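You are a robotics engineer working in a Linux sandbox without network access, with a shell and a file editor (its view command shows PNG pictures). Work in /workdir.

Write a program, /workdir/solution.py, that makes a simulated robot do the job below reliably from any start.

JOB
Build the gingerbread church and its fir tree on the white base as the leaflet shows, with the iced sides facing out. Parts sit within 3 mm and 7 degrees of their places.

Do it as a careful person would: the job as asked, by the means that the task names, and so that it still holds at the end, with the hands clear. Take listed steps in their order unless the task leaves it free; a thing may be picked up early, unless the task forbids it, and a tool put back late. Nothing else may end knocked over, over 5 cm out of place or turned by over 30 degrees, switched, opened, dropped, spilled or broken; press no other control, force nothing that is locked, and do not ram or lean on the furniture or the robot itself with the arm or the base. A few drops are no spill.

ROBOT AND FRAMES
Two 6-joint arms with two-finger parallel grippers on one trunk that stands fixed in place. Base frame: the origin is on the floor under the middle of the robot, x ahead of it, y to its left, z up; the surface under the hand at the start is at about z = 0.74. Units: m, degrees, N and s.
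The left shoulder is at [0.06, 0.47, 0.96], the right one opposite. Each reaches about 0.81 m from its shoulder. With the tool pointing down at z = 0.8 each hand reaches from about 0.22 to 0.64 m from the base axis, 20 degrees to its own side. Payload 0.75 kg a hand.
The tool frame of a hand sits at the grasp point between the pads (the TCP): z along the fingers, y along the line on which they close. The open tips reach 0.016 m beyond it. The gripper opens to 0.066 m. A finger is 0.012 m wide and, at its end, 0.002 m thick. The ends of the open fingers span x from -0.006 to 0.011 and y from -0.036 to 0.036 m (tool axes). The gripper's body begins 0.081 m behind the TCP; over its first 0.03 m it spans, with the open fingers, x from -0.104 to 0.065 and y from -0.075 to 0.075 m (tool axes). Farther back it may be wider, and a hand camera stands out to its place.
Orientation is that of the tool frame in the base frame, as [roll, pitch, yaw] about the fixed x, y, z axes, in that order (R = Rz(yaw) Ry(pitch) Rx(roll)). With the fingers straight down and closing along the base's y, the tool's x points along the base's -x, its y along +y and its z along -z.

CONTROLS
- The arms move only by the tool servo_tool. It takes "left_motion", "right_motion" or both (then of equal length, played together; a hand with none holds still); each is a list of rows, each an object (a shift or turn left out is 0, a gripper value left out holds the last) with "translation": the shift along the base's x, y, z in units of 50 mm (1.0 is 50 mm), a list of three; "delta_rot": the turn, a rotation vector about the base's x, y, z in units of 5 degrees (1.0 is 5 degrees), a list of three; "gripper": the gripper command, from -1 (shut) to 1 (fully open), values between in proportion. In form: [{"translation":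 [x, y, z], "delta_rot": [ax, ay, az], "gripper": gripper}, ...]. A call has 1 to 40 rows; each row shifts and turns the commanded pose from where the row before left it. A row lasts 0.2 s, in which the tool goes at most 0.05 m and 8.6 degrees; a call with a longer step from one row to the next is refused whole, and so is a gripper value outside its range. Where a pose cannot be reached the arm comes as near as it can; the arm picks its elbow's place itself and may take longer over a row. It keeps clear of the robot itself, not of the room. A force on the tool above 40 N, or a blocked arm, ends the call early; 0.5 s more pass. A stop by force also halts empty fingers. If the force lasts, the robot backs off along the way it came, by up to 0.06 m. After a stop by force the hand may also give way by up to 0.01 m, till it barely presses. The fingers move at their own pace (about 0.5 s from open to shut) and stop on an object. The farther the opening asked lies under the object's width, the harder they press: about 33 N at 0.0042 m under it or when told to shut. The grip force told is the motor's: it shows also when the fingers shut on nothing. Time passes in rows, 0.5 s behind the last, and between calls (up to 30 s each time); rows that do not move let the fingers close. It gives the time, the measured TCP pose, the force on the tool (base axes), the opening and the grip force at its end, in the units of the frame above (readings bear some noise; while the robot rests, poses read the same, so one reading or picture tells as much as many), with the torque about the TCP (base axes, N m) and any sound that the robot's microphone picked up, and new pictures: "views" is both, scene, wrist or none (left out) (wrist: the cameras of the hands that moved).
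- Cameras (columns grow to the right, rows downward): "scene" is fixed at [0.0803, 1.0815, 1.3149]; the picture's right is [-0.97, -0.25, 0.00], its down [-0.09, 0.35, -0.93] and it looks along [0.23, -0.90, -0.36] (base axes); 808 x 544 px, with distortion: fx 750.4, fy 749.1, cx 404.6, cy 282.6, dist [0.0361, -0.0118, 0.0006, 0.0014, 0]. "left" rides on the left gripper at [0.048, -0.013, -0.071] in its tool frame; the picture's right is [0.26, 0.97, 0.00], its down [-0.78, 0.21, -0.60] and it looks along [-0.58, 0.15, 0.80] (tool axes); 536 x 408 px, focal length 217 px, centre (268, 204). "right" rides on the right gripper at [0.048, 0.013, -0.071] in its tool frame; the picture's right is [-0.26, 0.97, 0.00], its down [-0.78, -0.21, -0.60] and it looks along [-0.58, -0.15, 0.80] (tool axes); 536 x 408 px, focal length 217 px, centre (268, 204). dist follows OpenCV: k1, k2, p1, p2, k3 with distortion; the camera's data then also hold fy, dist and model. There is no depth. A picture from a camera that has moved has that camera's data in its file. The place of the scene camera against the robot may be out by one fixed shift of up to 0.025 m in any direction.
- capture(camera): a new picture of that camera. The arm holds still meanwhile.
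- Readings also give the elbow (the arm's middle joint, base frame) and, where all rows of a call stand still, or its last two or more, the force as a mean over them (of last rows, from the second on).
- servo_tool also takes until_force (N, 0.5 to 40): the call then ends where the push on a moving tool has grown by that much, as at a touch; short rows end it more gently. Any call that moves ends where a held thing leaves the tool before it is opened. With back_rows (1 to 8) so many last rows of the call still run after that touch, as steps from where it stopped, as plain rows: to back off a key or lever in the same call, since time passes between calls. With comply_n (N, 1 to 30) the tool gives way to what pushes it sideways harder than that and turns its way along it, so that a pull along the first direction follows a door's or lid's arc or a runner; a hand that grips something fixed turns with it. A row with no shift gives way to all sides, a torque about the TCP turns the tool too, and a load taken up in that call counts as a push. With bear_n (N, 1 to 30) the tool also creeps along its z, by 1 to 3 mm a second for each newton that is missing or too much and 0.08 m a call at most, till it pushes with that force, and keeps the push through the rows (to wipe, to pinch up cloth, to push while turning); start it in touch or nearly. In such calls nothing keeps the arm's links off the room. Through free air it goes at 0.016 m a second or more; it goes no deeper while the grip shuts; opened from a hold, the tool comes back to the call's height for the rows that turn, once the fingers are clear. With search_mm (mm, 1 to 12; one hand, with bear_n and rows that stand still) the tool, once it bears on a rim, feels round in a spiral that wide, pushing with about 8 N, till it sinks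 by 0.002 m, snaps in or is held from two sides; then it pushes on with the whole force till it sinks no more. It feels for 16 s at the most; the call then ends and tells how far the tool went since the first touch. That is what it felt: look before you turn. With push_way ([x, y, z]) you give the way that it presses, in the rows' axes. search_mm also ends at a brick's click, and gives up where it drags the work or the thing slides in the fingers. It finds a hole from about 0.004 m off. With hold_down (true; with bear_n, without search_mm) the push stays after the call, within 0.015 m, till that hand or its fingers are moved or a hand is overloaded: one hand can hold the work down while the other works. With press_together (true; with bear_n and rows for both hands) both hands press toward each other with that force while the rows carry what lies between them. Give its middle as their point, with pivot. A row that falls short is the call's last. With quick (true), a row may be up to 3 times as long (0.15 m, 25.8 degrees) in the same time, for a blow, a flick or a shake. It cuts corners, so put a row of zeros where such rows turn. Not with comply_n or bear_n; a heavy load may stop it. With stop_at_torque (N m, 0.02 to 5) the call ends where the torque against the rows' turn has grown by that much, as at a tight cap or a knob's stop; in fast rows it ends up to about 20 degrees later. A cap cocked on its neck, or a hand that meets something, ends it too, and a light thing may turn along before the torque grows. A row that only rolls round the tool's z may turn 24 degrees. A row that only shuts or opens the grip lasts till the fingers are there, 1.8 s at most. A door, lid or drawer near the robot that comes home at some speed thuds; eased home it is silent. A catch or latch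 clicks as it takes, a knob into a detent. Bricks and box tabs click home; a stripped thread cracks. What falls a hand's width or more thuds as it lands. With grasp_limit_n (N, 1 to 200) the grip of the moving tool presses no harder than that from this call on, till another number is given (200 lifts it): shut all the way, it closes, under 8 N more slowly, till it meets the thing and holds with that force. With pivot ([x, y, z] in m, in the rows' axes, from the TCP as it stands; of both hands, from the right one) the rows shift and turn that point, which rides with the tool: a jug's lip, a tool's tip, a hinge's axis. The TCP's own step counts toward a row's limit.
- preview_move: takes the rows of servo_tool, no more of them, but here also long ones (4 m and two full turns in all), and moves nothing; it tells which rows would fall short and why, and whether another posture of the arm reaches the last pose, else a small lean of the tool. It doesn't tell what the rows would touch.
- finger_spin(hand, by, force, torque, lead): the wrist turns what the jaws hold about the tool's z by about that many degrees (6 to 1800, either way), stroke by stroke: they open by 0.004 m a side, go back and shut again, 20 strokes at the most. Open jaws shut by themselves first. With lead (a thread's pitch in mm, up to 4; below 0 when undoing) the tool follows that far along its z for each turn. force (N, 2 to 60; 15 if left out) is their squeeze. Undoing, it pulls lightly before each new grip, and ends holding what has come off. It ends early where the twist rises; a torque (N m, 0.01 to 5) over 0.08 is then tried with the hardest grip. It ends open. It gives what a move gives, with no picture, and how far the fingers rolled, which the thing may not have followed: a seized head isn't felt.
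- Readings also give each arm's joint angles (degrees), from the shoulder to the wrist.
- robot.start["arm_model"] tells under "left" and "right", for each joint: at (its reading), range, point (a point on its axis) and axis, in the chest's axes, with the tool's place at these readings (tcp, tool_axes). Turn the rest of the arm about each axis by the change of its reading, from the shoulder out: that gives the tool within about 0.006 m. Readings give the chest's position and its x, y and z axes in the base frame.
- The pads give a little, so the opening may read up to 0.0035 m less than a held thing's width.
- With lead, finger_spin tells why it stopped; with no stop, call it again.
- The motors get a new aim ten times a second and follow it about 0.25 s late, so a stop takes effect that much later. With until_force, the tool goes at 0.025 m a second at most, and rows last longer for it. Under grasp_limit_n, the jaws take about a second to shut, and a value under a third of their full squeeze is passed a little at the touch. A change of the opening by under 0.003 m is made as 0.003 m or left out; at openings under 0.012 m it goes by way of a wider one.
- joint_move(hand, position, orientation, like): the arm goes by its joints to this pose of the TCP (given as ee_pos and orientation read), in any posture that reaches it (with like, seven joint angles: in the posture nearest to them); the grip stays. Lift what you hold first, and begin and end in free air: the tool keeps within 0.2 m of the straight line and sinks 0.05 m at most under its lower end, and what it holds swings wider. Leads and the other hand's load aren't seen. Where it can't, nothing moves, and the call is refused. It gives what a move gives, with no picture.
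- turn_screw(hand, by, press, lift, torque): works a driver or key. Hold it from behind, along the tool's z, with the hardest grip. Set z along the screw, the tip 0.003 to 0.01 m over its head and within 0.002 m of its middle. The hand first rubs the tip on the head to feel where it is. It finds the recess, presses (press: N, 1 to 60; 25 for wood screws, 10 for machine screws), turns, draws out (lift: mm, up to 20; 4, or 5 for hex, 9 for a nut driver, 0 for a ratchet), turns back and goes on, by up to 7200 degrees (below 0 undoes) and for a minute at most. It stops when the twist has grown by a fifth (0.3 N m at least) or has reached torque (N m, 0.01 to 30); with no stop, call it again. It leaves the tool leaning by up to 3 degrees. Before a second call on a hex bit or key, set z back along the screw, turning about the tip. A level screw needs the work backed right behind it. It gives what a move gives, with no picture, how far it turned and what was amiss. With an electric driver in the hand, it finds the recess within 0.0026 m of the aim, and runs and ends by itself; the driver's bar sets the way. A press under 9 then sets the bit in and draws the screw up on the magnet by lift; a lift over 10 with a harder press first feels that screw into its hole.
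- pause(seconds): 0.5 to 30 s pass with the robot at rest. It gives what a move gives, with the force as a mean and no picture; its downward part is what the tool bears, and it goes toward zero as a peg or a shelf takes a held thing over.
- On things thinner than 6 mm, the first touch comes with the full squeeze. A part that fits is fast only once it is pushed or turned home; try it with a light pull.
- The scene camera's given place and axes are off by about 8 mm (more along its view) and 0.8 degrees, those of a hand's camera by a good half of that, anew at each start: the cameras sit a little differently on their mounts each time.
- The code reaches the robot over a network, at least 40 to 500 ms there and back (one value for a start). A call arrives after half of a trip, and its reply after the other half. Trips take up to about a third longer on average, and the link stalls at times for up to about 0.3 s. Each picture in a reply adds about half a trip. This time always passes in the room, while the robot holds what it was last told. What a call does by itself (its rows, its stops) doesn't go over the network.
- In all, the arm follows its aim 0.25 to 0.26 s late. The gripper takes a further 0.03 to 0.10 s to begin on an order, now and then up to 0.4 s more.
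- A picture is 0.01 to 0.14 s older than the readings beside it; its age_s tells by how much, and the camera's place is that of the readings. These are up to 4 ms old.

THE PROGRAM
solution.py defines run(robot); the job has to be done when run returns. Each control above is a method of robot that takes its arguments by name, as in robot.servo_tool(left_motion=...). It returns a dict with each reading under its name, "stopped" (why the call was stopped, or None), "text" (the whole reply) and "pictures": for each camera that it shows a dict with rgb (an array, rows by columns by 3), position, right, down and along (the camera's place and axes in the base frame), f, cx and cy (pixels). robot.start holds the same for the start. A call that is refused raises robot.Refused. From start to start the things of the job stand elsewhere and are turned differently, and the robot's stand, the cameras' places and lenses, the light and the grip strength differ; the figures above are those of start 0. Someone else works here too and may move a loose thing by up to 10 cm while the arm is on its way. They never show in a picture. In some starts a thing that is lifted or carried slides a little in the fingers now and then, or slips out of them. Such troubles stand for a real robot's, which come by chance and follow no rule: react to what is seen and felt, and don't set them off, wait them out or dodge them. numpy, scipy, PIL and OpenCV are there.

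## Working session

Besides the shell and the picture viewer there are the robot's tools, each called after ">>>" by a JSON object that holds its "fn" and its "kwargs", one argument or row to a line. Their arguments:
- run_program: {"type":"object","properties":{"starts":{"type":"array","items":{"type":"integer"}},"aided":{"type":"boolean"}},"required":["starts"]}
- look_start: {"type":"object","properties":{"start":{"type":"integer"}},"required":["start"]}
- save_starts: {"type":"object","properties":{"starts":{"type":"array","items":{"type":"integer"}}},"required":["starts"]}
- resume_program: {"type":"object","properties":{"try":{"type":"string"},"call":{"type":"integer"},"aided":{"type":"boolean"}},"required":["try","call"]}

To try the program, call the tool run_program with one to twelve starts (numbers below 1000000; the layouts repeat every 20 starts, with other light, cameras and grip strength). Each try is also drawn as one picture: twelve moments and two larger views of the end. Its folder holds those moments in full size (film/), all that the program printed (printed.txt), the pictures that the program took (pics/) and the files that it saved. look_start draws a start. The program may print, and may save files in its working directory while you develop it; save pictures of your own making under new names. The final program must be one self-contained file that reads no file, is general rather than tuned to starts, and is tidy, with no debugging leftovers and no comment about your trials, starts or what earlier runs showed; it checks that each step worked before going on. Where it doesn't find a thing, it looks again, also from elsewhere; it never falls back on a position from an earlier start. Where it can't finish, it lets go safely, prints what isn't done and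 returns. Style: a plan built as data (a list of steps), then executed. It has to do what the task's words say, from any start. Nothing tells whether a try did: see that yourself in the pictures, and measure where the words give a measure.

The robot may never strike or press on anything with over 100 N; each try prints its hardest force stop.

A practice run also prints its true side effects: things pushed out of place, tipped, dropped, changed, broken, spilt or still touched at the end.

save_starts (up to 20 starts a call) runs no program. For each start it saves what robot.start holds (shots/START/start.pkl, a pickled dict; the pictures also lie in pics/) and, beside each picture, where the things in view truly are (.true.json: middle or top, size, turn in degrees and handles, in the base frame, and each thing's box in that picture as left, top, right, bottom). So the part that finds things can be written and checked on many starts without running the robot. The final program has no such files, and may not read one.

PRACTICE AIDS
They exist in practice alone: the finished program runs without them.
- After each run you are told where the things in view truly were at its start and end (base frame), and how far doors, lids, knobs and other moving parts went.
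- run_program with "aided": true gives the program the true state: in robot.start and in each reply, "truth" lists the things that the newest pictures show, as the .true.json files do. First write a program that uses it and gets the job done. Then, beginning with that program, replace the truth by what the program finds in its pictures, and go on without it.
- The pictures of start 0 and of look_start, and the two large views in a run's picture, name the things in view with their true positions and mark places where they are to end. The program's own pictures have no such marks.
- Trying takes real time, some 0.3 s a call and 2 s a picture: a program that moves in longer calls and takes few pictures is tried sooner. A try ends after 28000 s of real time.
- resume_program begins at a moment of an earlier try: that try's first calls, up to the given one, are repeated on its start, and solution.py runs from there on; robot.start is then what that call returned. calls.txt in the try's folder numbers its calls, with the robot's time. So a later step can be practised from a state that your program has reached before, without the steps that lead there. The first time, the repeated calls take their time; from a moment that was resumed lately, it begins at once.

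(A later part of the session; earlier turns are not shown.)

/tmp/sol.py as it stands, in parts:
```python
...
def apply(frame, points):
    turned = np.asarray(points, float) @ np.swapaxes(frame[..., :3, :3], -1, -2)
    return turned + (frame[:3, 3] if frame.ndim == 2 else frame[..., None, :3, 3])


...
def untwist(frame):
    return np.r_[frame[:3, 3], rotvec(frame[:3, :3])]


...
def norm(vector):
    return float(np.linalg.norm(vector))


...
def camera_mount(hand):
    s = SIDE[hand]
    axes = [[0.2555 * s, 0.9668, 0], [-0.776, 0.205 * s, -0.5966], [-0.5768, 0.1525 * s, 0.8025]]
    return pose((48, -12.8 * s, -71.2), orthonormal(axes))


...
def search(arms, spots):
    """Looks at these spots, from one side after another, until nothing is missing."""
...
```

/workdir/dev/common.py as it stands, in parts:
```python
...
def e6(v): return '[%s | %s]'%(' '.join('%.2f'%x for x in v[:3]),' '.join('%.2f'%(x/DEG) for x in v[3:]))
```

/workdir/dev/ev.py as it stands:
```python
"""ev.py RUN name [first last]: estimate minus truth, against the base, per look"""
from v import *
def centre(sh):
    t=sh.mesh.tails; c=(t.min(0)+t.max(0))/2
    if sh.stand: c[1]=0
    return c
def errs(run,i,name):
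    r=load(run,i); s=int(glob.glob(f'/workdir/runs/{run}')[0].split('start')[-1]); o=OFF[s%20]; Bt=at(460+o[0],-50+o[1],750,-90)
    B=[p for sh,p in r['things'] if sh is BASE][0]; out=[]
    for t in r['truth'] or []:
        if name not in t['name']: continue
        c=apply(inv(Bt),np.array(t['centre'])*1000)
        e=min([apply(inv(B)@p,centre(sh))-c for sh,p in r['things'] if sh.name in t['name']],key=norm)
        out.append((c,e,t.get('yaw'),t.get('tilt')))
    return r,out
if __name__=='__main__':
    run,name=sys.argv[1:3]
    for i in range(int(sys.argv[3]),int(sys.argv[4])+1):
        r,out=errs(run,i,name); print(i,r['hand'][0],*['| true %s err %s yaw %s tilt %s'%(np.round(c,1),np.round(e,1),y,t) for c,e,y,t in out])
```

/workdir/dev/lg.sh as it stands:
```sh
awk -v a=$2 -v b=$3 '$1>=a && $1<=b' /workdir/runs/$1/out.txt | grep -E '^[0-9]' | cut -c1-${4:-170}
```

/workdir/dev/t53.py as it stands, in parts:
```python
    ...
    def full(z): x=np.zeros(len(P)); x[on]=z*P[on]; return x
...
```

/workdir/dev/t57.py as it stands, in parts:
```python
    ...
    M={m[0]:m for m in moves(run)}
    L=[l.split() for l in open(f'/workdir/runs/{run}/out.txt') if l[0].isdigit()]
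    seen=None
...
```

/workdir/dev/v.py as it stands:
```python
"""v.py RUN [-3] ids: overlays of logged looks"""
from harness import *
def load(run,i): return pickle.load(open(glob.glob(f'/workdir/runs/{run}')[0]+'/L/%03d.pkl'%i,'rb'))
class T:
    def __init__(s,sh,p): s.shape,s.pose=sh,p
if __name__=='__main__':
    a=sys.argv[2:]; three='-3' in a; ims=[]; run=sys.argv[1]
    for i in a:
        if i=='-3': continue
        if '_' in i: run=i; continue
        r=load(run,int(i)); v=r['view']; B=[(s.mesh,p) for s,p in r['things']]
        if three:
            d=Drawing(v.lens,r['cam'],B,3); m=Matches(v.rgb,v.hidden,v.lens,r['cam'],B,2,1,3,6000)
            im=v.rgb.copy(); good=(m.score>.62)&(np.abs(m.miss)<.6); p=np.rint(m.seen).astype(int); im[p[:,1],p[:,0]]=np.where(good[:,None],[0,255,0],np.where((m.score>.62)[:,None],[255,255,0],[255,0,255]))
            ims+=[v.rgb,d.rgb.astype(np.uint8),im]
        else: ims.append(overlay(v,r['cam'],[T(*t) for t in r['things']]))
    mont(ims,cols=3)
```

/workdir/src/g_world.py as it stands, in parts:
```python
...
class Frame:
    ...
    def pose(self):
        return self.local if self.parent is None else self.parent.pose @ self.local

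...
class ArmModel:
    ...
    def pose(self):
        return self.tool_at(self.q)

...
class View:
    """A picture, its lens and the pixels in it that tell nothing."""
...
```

View /tmp/m.png

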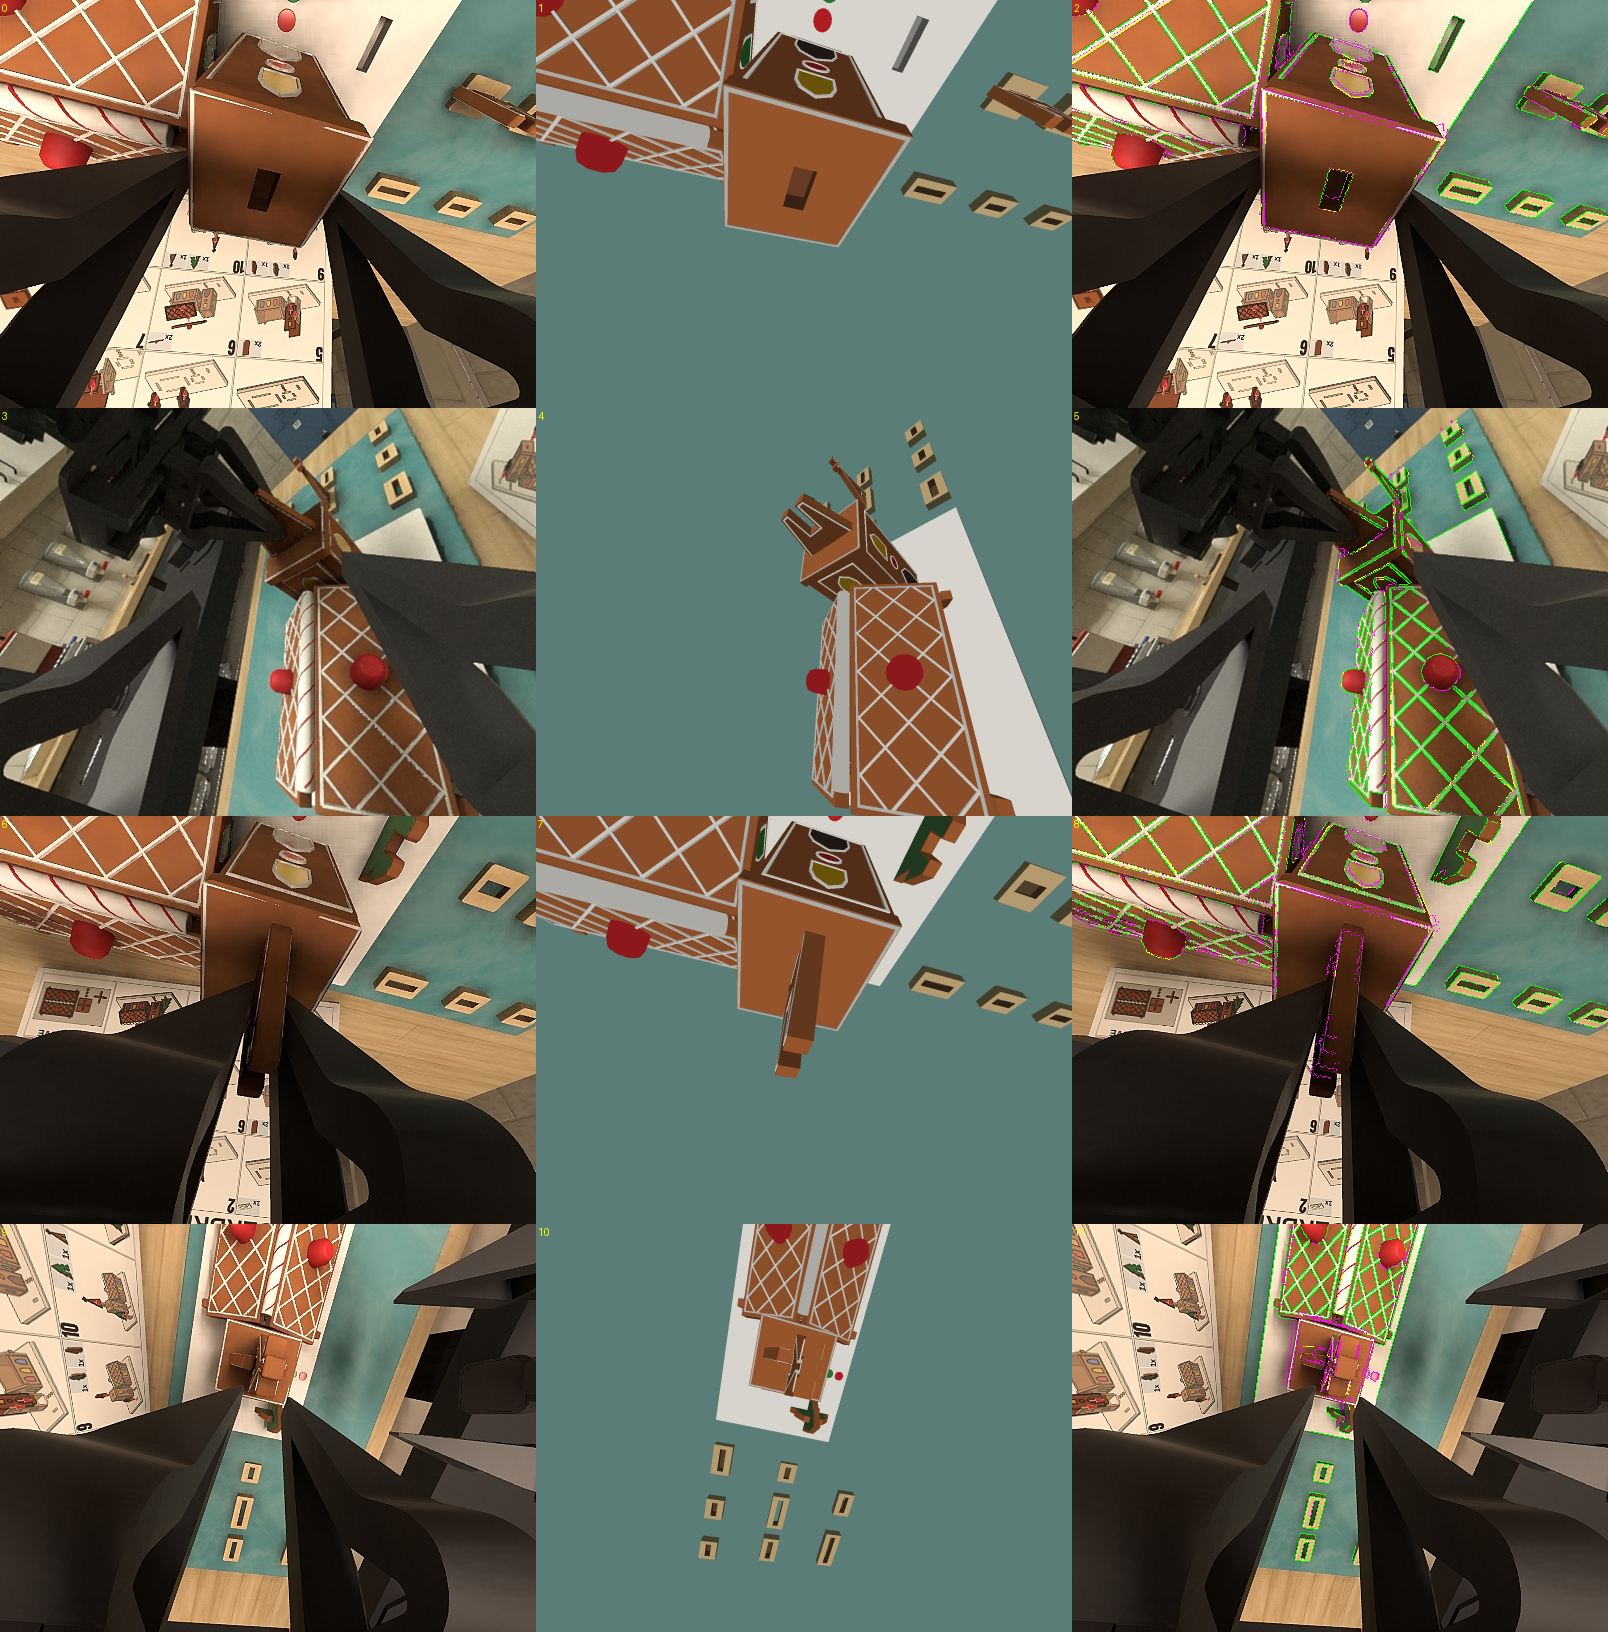

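```bash
cd /workdir/dev && cat > t58.py <<'EOF'
from ev import *
import re
def err(run,i):
    r=load(run,i); s=int(run.split('start')[-1]); o=OFF[s%20]; Bt=at(460+o[0],-50+o[1],750,-90)
    B=[p for sh,p in r['things'] if sh is BASE][0]; sh,p=r['things'][r['focus']]; c=apply(inv(B)@p,centre(sh))
    E=[c-apply(inv(Bt),np.array(t['centre'])*1000) for t in r['truth'] or [] if sh.name in t['name']]
    return (min(E,key=norm) if E else np.full(3,np.nan)),sh.name
if __name__=='__main__':
  for run in sys.argv[1:]:
    for l in open(f'/workdir/runs/{run}/out.txt'):
        if 'TAKEN' not in l: continue
        i=int(re.search(r'#(\d+)',l)[1]); (e,n),(e0,n0)=err(run,i),err(run,i-1)
        j=np.array(re.findall(r'TAKEN \[(.*?)\]',l)[-1].replace('|','').split(),float)
        if norm(j[:3])<2.5: continue
        head,tail=l.split('|',1); h=head.split()
        print(run[-2:],i,h[2],n[:9].ljust(9),h[-4].rjust(4),re.sub(r' TAKEN \[.*?\]','*',tail.strip()).replace('0.','.').ljust(34),'jump %4.1f'%norm(j[:3]),'err %4.1f -> %4.1f'%(norm(e0) if n==n0 else np.nan,norm(e)),'BAD' if norm(e)>2.8 else '')
EOF
python t58.py 021_start23 023_start33 023_start45 024_start46 024_start52 2>&1 | head -120; python v.py 024_start52 -3 66 77 78
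```

```text
23 32 r long wall  504 .81 .70 .75 .86*                   jump  9.0 err  nan ->  6.7 BAD
23 33 r long wall 1709 .75 .35 .59* .44                   jump  5.2 err  6.7 ->  0.3 
23 113 r peppermin  401 .78 .18 .60* .36                   jump  4.3 err  1.0 ->  1.0 
23 115 r peppermin  594 .86 .40 .64* .59                   jump  4.5 err  3.0 ->  2.4 
23 122 r peppermin  434 .48 .35 .11 .63* .74* .32          jump  7.1 err  7.5 ->  8.1 BAD
23 128 l tower lid  400 .83 .04 .84* .83 .84               jump  5.8 err  0.8 ->  1.6 
33 26 r long wall  641 .90 .69 .72 .86*                   jump 11.3 err  nan ->  9.0 BAD
33 27 r long wall 1742 .66 .00 .22 .28* .50*              jump 11.4 err  9.0 ->  0.5 
33 109 l peppermin  250 .81 .00 .00 .31* .11               jump 16.7 err  1.0 -> 17.1 BAD
33 112 r peppermin  422 .52 .77 .32 .17 .44*               jump 13.6 err 18.5 ->  5.1 BAD
33 121 l peppermin  205 .57 .01 .47* .41 .12               jump  2.7 err  4.4 ->  3.3 BAD
33 122 r peppermin  326 .72 .67 .81*                       jump  4.1 err  3.3 ->  7.3 BAD
33 124 r peppermin  416 .61 .25 .74* .74 .38               jump  3.8 err  6.6 ->  5.7 BAD
33 129 r peppermin  436 .83 .62 .80* .78                   jump  3.1 err  6.5 ->  1.1 
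33 136 r peppermin  412 .86 .70 .83* .83                   jump  4.7 err  0.2 ->  1.0 
33 152 l spire foo  207 .88 .51 .67* .68                   jump  2.7 err  nan ->  2.9 BAD
33 154 l spire foo  199 .86 .53 .69* .76*                  jump  4.0 err  3.4 ->  0.3 
33 157 r spire foo  255 .91 .07 .39* .48* .51              jump  2.7 err  3.8 ->  4.6 BAD
45 34 r long wall  568 .74 .45 .47 .58*                   jump 11.6 err  0.7 -> 11.1 BAD
45 35 l long wall  247 .91 .01 .59* .74* .89*             jump 11.8 err 11.1 ->  1.5 
45 44 r long wall  561 .80 .44 .54* .51                   jump  3.4 err  0.6 ->  3.2 BAD
45 104 r peppermin  460 .79 .46 .68* .41                   jump  4.0 err  0.5 ->  0.8 
45 112 l tower lid  920 .59 .00 .00 .76* .76               jump 53.0 err  0.2 -> 17.9 BAD
45 113 l tower lid 1249 .12 .08 .05 .00 .00 .36* .36       jump 43.2 err 17.9 ->  5.9 BAD
46 38 r long wall  581 .80 .64 .65 .81*                   jump  8.4 err  0.9 ->  6.8 BAD
46 39 l long wall  180 .83 .00 .56* .60* .69*             jump  8.7 err  6.8 ->  1.1 
46 68 l wide towe  405 .59 .02 .46* .22 .62*              jump  2.5 err  1.1 ->  0.6 
46 114 r peppermin  488 .38 .71 .38 .43 .56*               jump  4.3 err  0.9 ->  1.6 
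46 144 l fir tree   246 .71 .23 .40* .39 .43*              jump  3.9 err  1.1 ->  0.5 
46 158 r spire foo  135 .80 .55 .54 .76*                   jump  6.5 err  1.3 ->  6.8 BAD
46 160 l spire foo  377 .65 .00 .00 .30* .00               jump  8.7 err  8.0 ->  1.3 
46 163 l fir tree   224 .81 .69 .76 .80*                   jump  2.9 err  nan ->  2.7 
52 28 r gable wal 1221 .63 .45 .57* .36                   jump  3.6 err  0.6 ->  0.7 
52 32 l gable wal  378 .82 .77 .88* .90                   jump  3.1 err  0.5 ->  1.1 
52 34 l gable wal  377 .83 .71 .93* .89                   jump  4.0 err  0.5 ->  0.5 
52 36 l gable wal  374 .82 .73 .92* .89                   jump  3.6 err  0.6 ->  0.9 
52 38 l gable wal  378 .80 .68 .94* .87                   jump  3.4 err  0.9 ->  0.8 
52 40 l gable wal  384 .80 .69 .94* .93                   jump  3.5 err  0.3 ->  0.7 
52 48 l long wall  401 .88 .66 .70 .79*                   jump  2.9 err  1.4 ->  0.8 
52 50 l long wall  394 .80 .51 .83* .63                   jump  2.7 err  1.2 ->  0.5 
52 51 r long wall  299 .87 .01 .62* .62 .65               jump  3.1 err  0.5 ->  0.2 
52 52 l long wall  394 .79 .52 .82* .70                   jump  2.9 err  0.2 ->  0.4 
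52 62 r long wall 1283 .89 .05 .47* .47 .45               jump  7.3 err  0.9 ->  1.1 
52 66 r long wall  354 .72 .49 .50 .66*                   jump  6.2 err  1.0 ->  7.3 BAD
52 68 l long wall 1178 .77 .34 .51* .52                   jump  5.8 err  4.9 ->  0.9 
52 69 l long wall  793 .75 .23 .50* .27                   jump  4.2 err  0.9 ->  1.9 
52 71 r long wall  764 .80 .32 .68*                       jump  3.0 err  1.5 ->  1.3 
52 72 l long wall  806 .83 .23 .48* .51* .25              jump  3.3 err  1.3 ->  1.0 
52 74 l long wall  792 .83 .21 .48* .50 .25               jump  2.8 err  0.4 ->  0.5 
52 77 l long wall  804 .77 .02 .47* .51* .00              jump  5.1 err  0.9 ->  2.0 
52 79 l long wall  823 .79 .00 .52* .45 .00               jump  4.1 err  1.6 ->  1.6 
52 82 l long wall  825 .74 .00 .45* .51* .21              jump  3.8 err  1.0 ->  1.3 
52 84 l long wall  786 .73 .25 .48* .40                   jump  4.0 err  0.9 ->  0.7 
52 86 l long wall  736 .62 .17 .43* .00                   jump  3.8 err  1.7 ->  2.8 
52 88 l long wall  725 .64 .01 .43* .42 .00               jump  3.8 err  2.9 ->  2.8 BAD
52 89 l long wall  444 .82 .52 .59 .62*                   jump  9.7 err  2.8 ->  6.2 BAD
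52 108 l wide towe  257 .80 .67 .79* .78                   jump  2.9 err  4.9 ->  1.8 
52 116 r wide towe  750 .89 .48 .74*                       jump  2.5 err  2.8 ->  2.7 
52 117 l wide towe  237 .80 .49 .75* .76                   jump  3.8 err  2.7 ->  2.6 
52 119 l wide towe  236 .79 .44 .77* .79                   jump  3.9 err  2.8 ->  2.6 
52 121 l wide towe  167 .80 .51 .87* .80                   jump  4.0 err  3.5 ->  3.1 BAD
52 123 l wide towe  174 .81 .55 .86* .80                   jump  3.7 err  3.1 ->  3.1 BAD
52 127 l roof      3024 .80 .23 .70* .71 .72               jump  3.7 err  3.2 ->  3.4 BAD
52 148 l roof      4258 .80 .13 .38* .38 .38               jump  3.8 err  3.7 ->  3.7 BAD
52 150 r roof      1138 .85 .33 .59*                       jump  3.1 err  1.9 ->  2.5 
52 152 r roof      1168 .86 .26 .56* .57 .57               jump  2.7 err  2.2 ->  2.7 
52 153 l roof      4047 .62 .09 .38* .40 .41*              jump  3.6 err  2.7 ->  2.7 
52 160 l roof      3385 .52 .73 .12 .44* .45 .45           jump  3.6 err  2.8 ->  2.6 
52 166 r roof      1493 .66 .32 .70* .67                   jump  3.0 err  2.6 ->  2.6 
52 169 l roof      2363 .78 .23 .88* .88 .88               jump  4.0 err  3.1 ->  2.4 
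52 188 l tower lid  866 .66 .09 .10 .69* .70               jump 14.9 err  3.2 -> 35.3 BAD
52 189 l tower lid  986 .85 .00 .00 .84* .84               jump 57.1 err 35.3 ->  3.2 BAD
52 192 l tower lid  899 .77 .31 .64* .67                   jump  3.7 err  3.2 ->  3.7 BAD
52 205 l fir tree   201 .76 .44 .62* .62                   jump  2.6 err  2.8 ->  4.1 BAD
52 237 l spire top  250 .83 .23 .47* .41 .03               jump  2.5 err  3.9 ->  2.9 BAD
```

View /tmp/m.png

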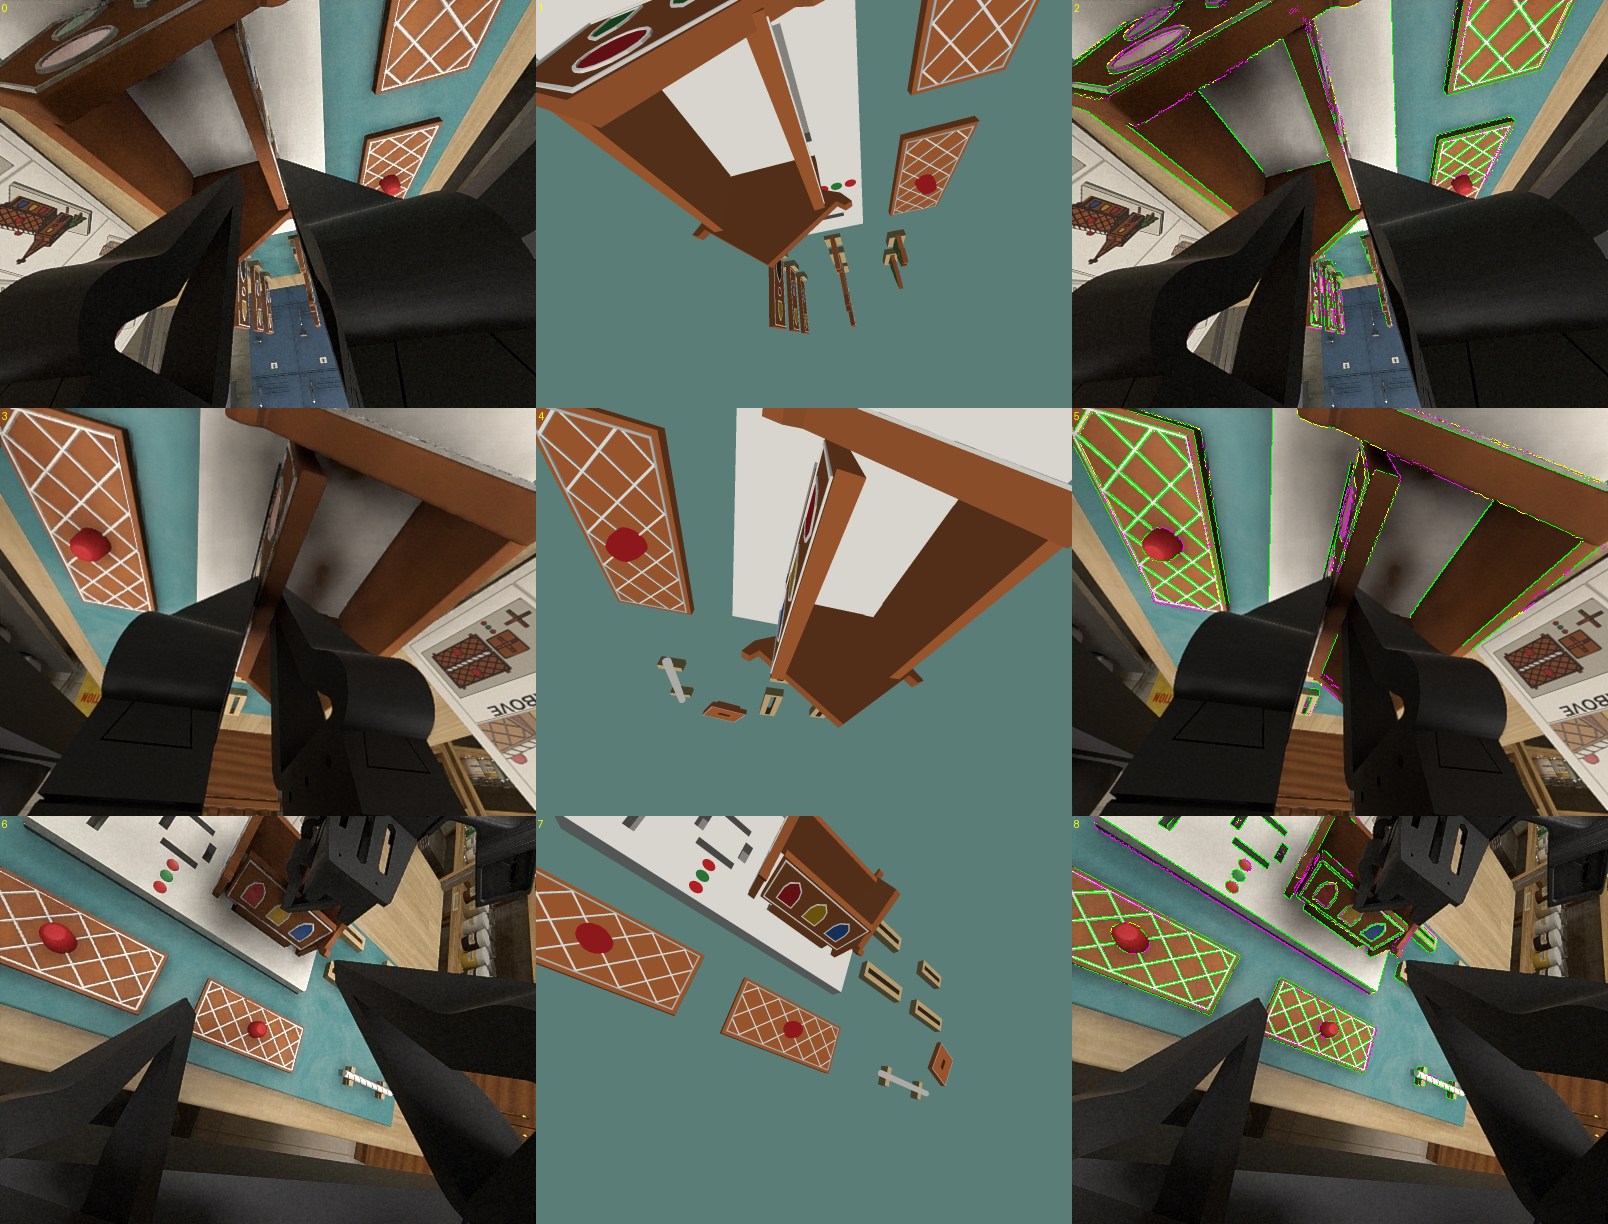

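```bash
cd /workdir/dev && python - <<'EOF'
from t58 import *
run='024_start52'; o=OFF[12]; Bt=at(460+o[0],-50+o[1],750,-90)
for i in range(66,91):
    r=load(run,i); e,n=err(run,i)
    T=[(np.round(apply(inv(Bt),np.array(t['centre'])*1000)),t.get('yaw'),t.get('tilt')) for t in r['truth'] if 'long' in t['name'] and t['centre'][0]<.46]
    print(i,r['n'],r['hand'][0],np.round(e,1),T)
EOF
cd ..; bash dev/lg.sh 024_start52 275 300 150 | grep -v "seen " | cut -c1-150;  bash dev/lg.sh 024_start52 470 476 150; sed -n '472,475p' runs/024_start52/calls.txt | cut -c1-300
```

```text
66 128 r [5.8 2.5 3.6] [(array([ 58., -41.,  41.]), -90.0, 0)]
67 130 l [4.  2.1 1.8] [(array([ 58., -41.,  41.]), -90.0, 0)]
68 131 l [-0.4 -0.1  0.8] [(array([ 58., -41.,  41.]), -90.0, 0)]
69 135 l [-1.4 -0.6  1. ] [(array([ 57., -41.,  66.]), -90.0, 0)]
70 136 l [-0.9 -0.3  1.2] [(array([ 59., -41., 121.]), -65.0, 1)]
71 139 r [-0.3 -1.   0.6] [(array([ 61., -40.,  67.]), -65.0, 1)]
72 140 l [ 0.4 -0.4  0.9] [(array([ 60., -40.,  66.]), -65.0, 1)]
73 141 r [ 0.2 -0.3  0.2] [(array([ 60., -41.,  66.]), -65.0, 1)]
74 142 l [ 0.1  0.5 -0.1] [(array([ 60., -41.,  65.]), -65.0, 1)]
75 143 l [-1.4 -0.6 -0.1] [(array([ 60., -40.,  59.]), -90.0, 1)]
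76 150 r [ 0.2 -0.8 -0.2] [(array([ 60., -40.,  53.]), -90.0, 1)]
77 151 l [-0.3 -0.4  1.9] [(array([ 60., -40.,  52.]), -90.0, 1)]
78 152 r [-0.9 -0.9  0.9] [(array([ 61., -40.,  52.]), -90.0, 1)]
79 153 l [-1.1 -0.3  1.1] [(array([ 61., -40.,  52.]), -90.0, 1)]
80 162 l [-0.7 -0.3  0.5] [(array([ 60., -40.,  52.]), -90.0, 0)]
81 163 r [-0.7 -0.7 -0.3] [(array([ 60., -40.,  52.]), -90.0, 0)]
82 164 l [-1.  -0.4  0.6] [(array([ 60., -40.,  51.]), -90.0, 0)]
83 165 r [-0.1 -0.8  0.3] [(array([ 59., -40.,  51.]), -90.0, 0)]
84 166 l [-0.5 -0.4 -0.3] [(array([ 59., -40.,  51.]), -90.0, 0)]
85 175 r [-1.3 -0.9  0.5] [(array([ 60., -40.,  41.]), -90.0, 0)]
86 176 l [-2.2 -1.6  0.5] [(array([ 61., -39.,  41.]), -90.0, 0)]
87 177 r [-2.1 -1.9  0.2] [(array([ 61., -39.,  41.]), -90.0, 0)]
88 178 l [-2.2 -1.7  0.4] [(array([ 61., -39.,  41.]), -90.0, 0)]
89 180 l [-4.3  3.   3.3] [(array([ 61., -39.,  41.]), -90.0, 0)]
90 181 r [-2.4 -2.1  0. ] [(array([ 61., -39.,  41.]), -90.0, 0)]
275 #129 l t711/1405 roof 3325 0.78 24865 0.98 | 0.66 0.78 0.81
277 #130 l t715/1414 roof 3275 0.93 20622 1.00 | 0.79
278 #131 l t718/1418 roof 3218 0.96 16938 1.00 | 0.79
279 #132 l t720/1421 roof 3774 0.86 24798 0.99 | 0.70
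279 grasp [0.15 -0.63 0.77 | -0.19 0.26 -0.30]
280 shut 4.30 18.20 15.60
282 shut 4.79 18.20 18.90
283 STOP False stopped in row 6 (left hand): the held thing left the tool; the commanded pose is now the measured one time: 727.1
283 TROUBLE the roof slipped out of the fingers
285 #133 l t730/1443 roof 2766 0.04 19894 0.32 | 0.49 0.45
286 #134 l t734/1448 roof 1067 0.86 4293 0.99 | 0.87
287 #135 l t736/1452 wide tower wall 938 0.95 4836 0.98 | 0.85
288 #136 l t738/1455 fir tree foot 153 0.91 831 0.99 | 0.85
289 #137 l t739/1457 fir tree foot 159 0.97 848 1.00 | 0.89
289 transfer 2.0 roof left [ 0.  0. 18.] t40
290 #138 l t749/1475 roof 3175 0.91 16738 1.00 | 0.80
291 #139 l t751/1478 roof 3778 0.81 24915 1.00 | 0.70
291 grasp [-0.23 -1.13 0.52 | -0.20 0.21 -0.02]
292 shut 4.30 18.20 15.60
294 shut 4.79 18.20 18.90
295 #140 l t758/1494 roof 3038 0.90 19226 0.98 | 0.77 0.31 0.90 TAKEN [1.20 -0.23 -1.73 | 0.12 -0.49 0.14] 0.89
296 STOP True stopped in row 6 (left hand): the held thing left the tool; the commanded pose is now the measured one time: 763.1
296 TROUBLE the roof slipped out of the fingers
298 #141 l t766/1510 roof 3023 0.01 21923 0.25 | 0.46 0.42
299 #142 l t770/1515 roof 1019 0.87 3923 0.99 | 0.89
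300 #143 l t772/1518 wide tower wall 398 0.93 1489 1.00 | 0.87
471 #222 l t1226/2455 spire foot 299 0.39 1977 1.00 | 0.84 0.39 0.36 0.27
472 #223 r t1229/2459 spire foot 290 0.50 1200 0.95 | 0.85 0.50 0.54
472 PLACED spire foot [0.84 0.02 -0.03 | -0.13 -1.35 -0.44] [0.2 0.2 0.1]
472 STEP 14 fir tree top
472 transfer 1.2 fir tree top left [ 0.  0. 55.] t10
473 STOP True None time: 1236.1
473 TROUBLE the left arm was stopped
473 transfer 1.2 fir tree top left [ 0.  0. 55.] t10
474 #224 l t1242/2478 fir tree top 164 0.77 1035 1.00 | 0.94 0.66 0.77 TAKEN [0.73 0.37 2.05 | 0.40 0.22 -0.09] 0.62 0.72
475 #225 l t1245/2482 fir tree top 251 0.72 1870 0.99 | 0.88 0.72 0.73 0.51
475 grasp [0.35 0.56 0.93 | 0.22 0.22 1.15]
476 shut 1.35 7.70 4.30
472 1228.6 s servo_tool
473 1236.1 s servo_tool
474 1242.0 s servo_tool
475 1245.0 s servo_tool
```

>>> {"fn": "save_starts", "kwargs": {
  "starts": [52,46,45,33]
}}

```text
shots/52: start.pkl, pics/000_scene.true.json, pics/000_right.true.json, pics/000_left.true.json
shots/46: start.pkl, pics/000_scene.true.json, pics/000_right.true.json, pics/000_left.true.json
shots/45: start.pkl, pics/000_scene.true.json, pics/000_right.true.json, pics/000_left.true.json
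shots/33: start.pkl, pics/000_scene.true.json, pics/000_right.true.json, pics/000_left.true.json
```

```bash
cd /workdir/dev && python - <<'EOF'
from harness import *
for s in [0,1,2,3,12,13,33,45,46,52]:
    st=pickle.load(open(f'/workdir/shots/{s}/start.pkl','rb')); out=[]
    for h in SIDE:
        v=View(st['pictures'][h]); T=pose(np.array(st[h+'_ee_pos'])*1000,Rotation.from_euler('xyz',st[h+'_orientation'],degrees=True).as_matrix())
        out+=[e6(untwist(inv(T)@v.told@inv(camera_mount(h)))),'f%.0f'%v.lens.f]
    print(s,*out)
EOF
```

```text
0 [0.34 -0.15 1.00 | -0.09 0.00 0.11] f217 [0.17 0.10 -0.53 | -0.09 0.03 0.11] f217
1 [0.29 0.60 0.91 | -0.08 0.07 -0.04] f217 [0.12 0.00 -0.06 | -0.01 0.09 -0.06] f217
2 [1.84 -0.53 2.88 | -0.02 0.04 -0.10] f217 [0.43 -0.13 -0.29 | -0.04 0.02 0.03] f217
3 [-0.08 0.17 0.99 | -0.03 0.09 -0.06] f217 [0.15 -0.05 -0.51 | 0.01 0.09 -0.06] f217
12 [-0.18 0.04 0.86 | -0.05 0.02 0.00] f217 [-0.01 -0.15 -0.28 | -0.04 -0.04 0.06] f217
13 [0.29 -0.13 1.00 | 0.06 0.00 -0.11] f217 [-0.13 -0.09 -0.34 | 0.06 0.06 -0.00] f217
33 [-0.02 0.68 1.03 | -0.17 -0.06 0.08] f217 [-0.09 -0.19 -0.39 | -0.17 -0.06 0.03] f217
45 [0.34 -0.42 0.86 | 0.14 -0.00 -0.03] f217 [0.32 -0.01 -0.18 | 0.08 -0.01 0.04] f217
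46 [-0.30 0.16 0.70 | 0.04 0.01 -0.05] f217 [0.13 -0.37 -0.26 | 0.04 0.02 0.01] f217
52 [-1.38 1.19 3.60 | 0.04 0.04 0.01] f217 [-0.09 -0.15 -0.11 | -0.02 0.04 0.06] f217
```

```bash
cd /workdir && ls runs | tail -8 && wc -l src/* && cat src/h_arm.py
```

```text
020_start25
020_start40
021_start23
021_start33
023_start33
023_start45
024_start46
024_start52
      0 src/__pycache__
     98 src/a_geom.py
    124 src/c_render.py
    133 src/d_match.py
    194 src/e_shapes.py
    121 src/f_kin.py
    378 src/g_world.py
    149 src/h_arm.py
    392 src/i_plan.py
    265 src/j_find.py
    364 src/k_skills.py
     76 src/l_main.py
   2294 totalwc: src/__pycache__: Is a directory
```

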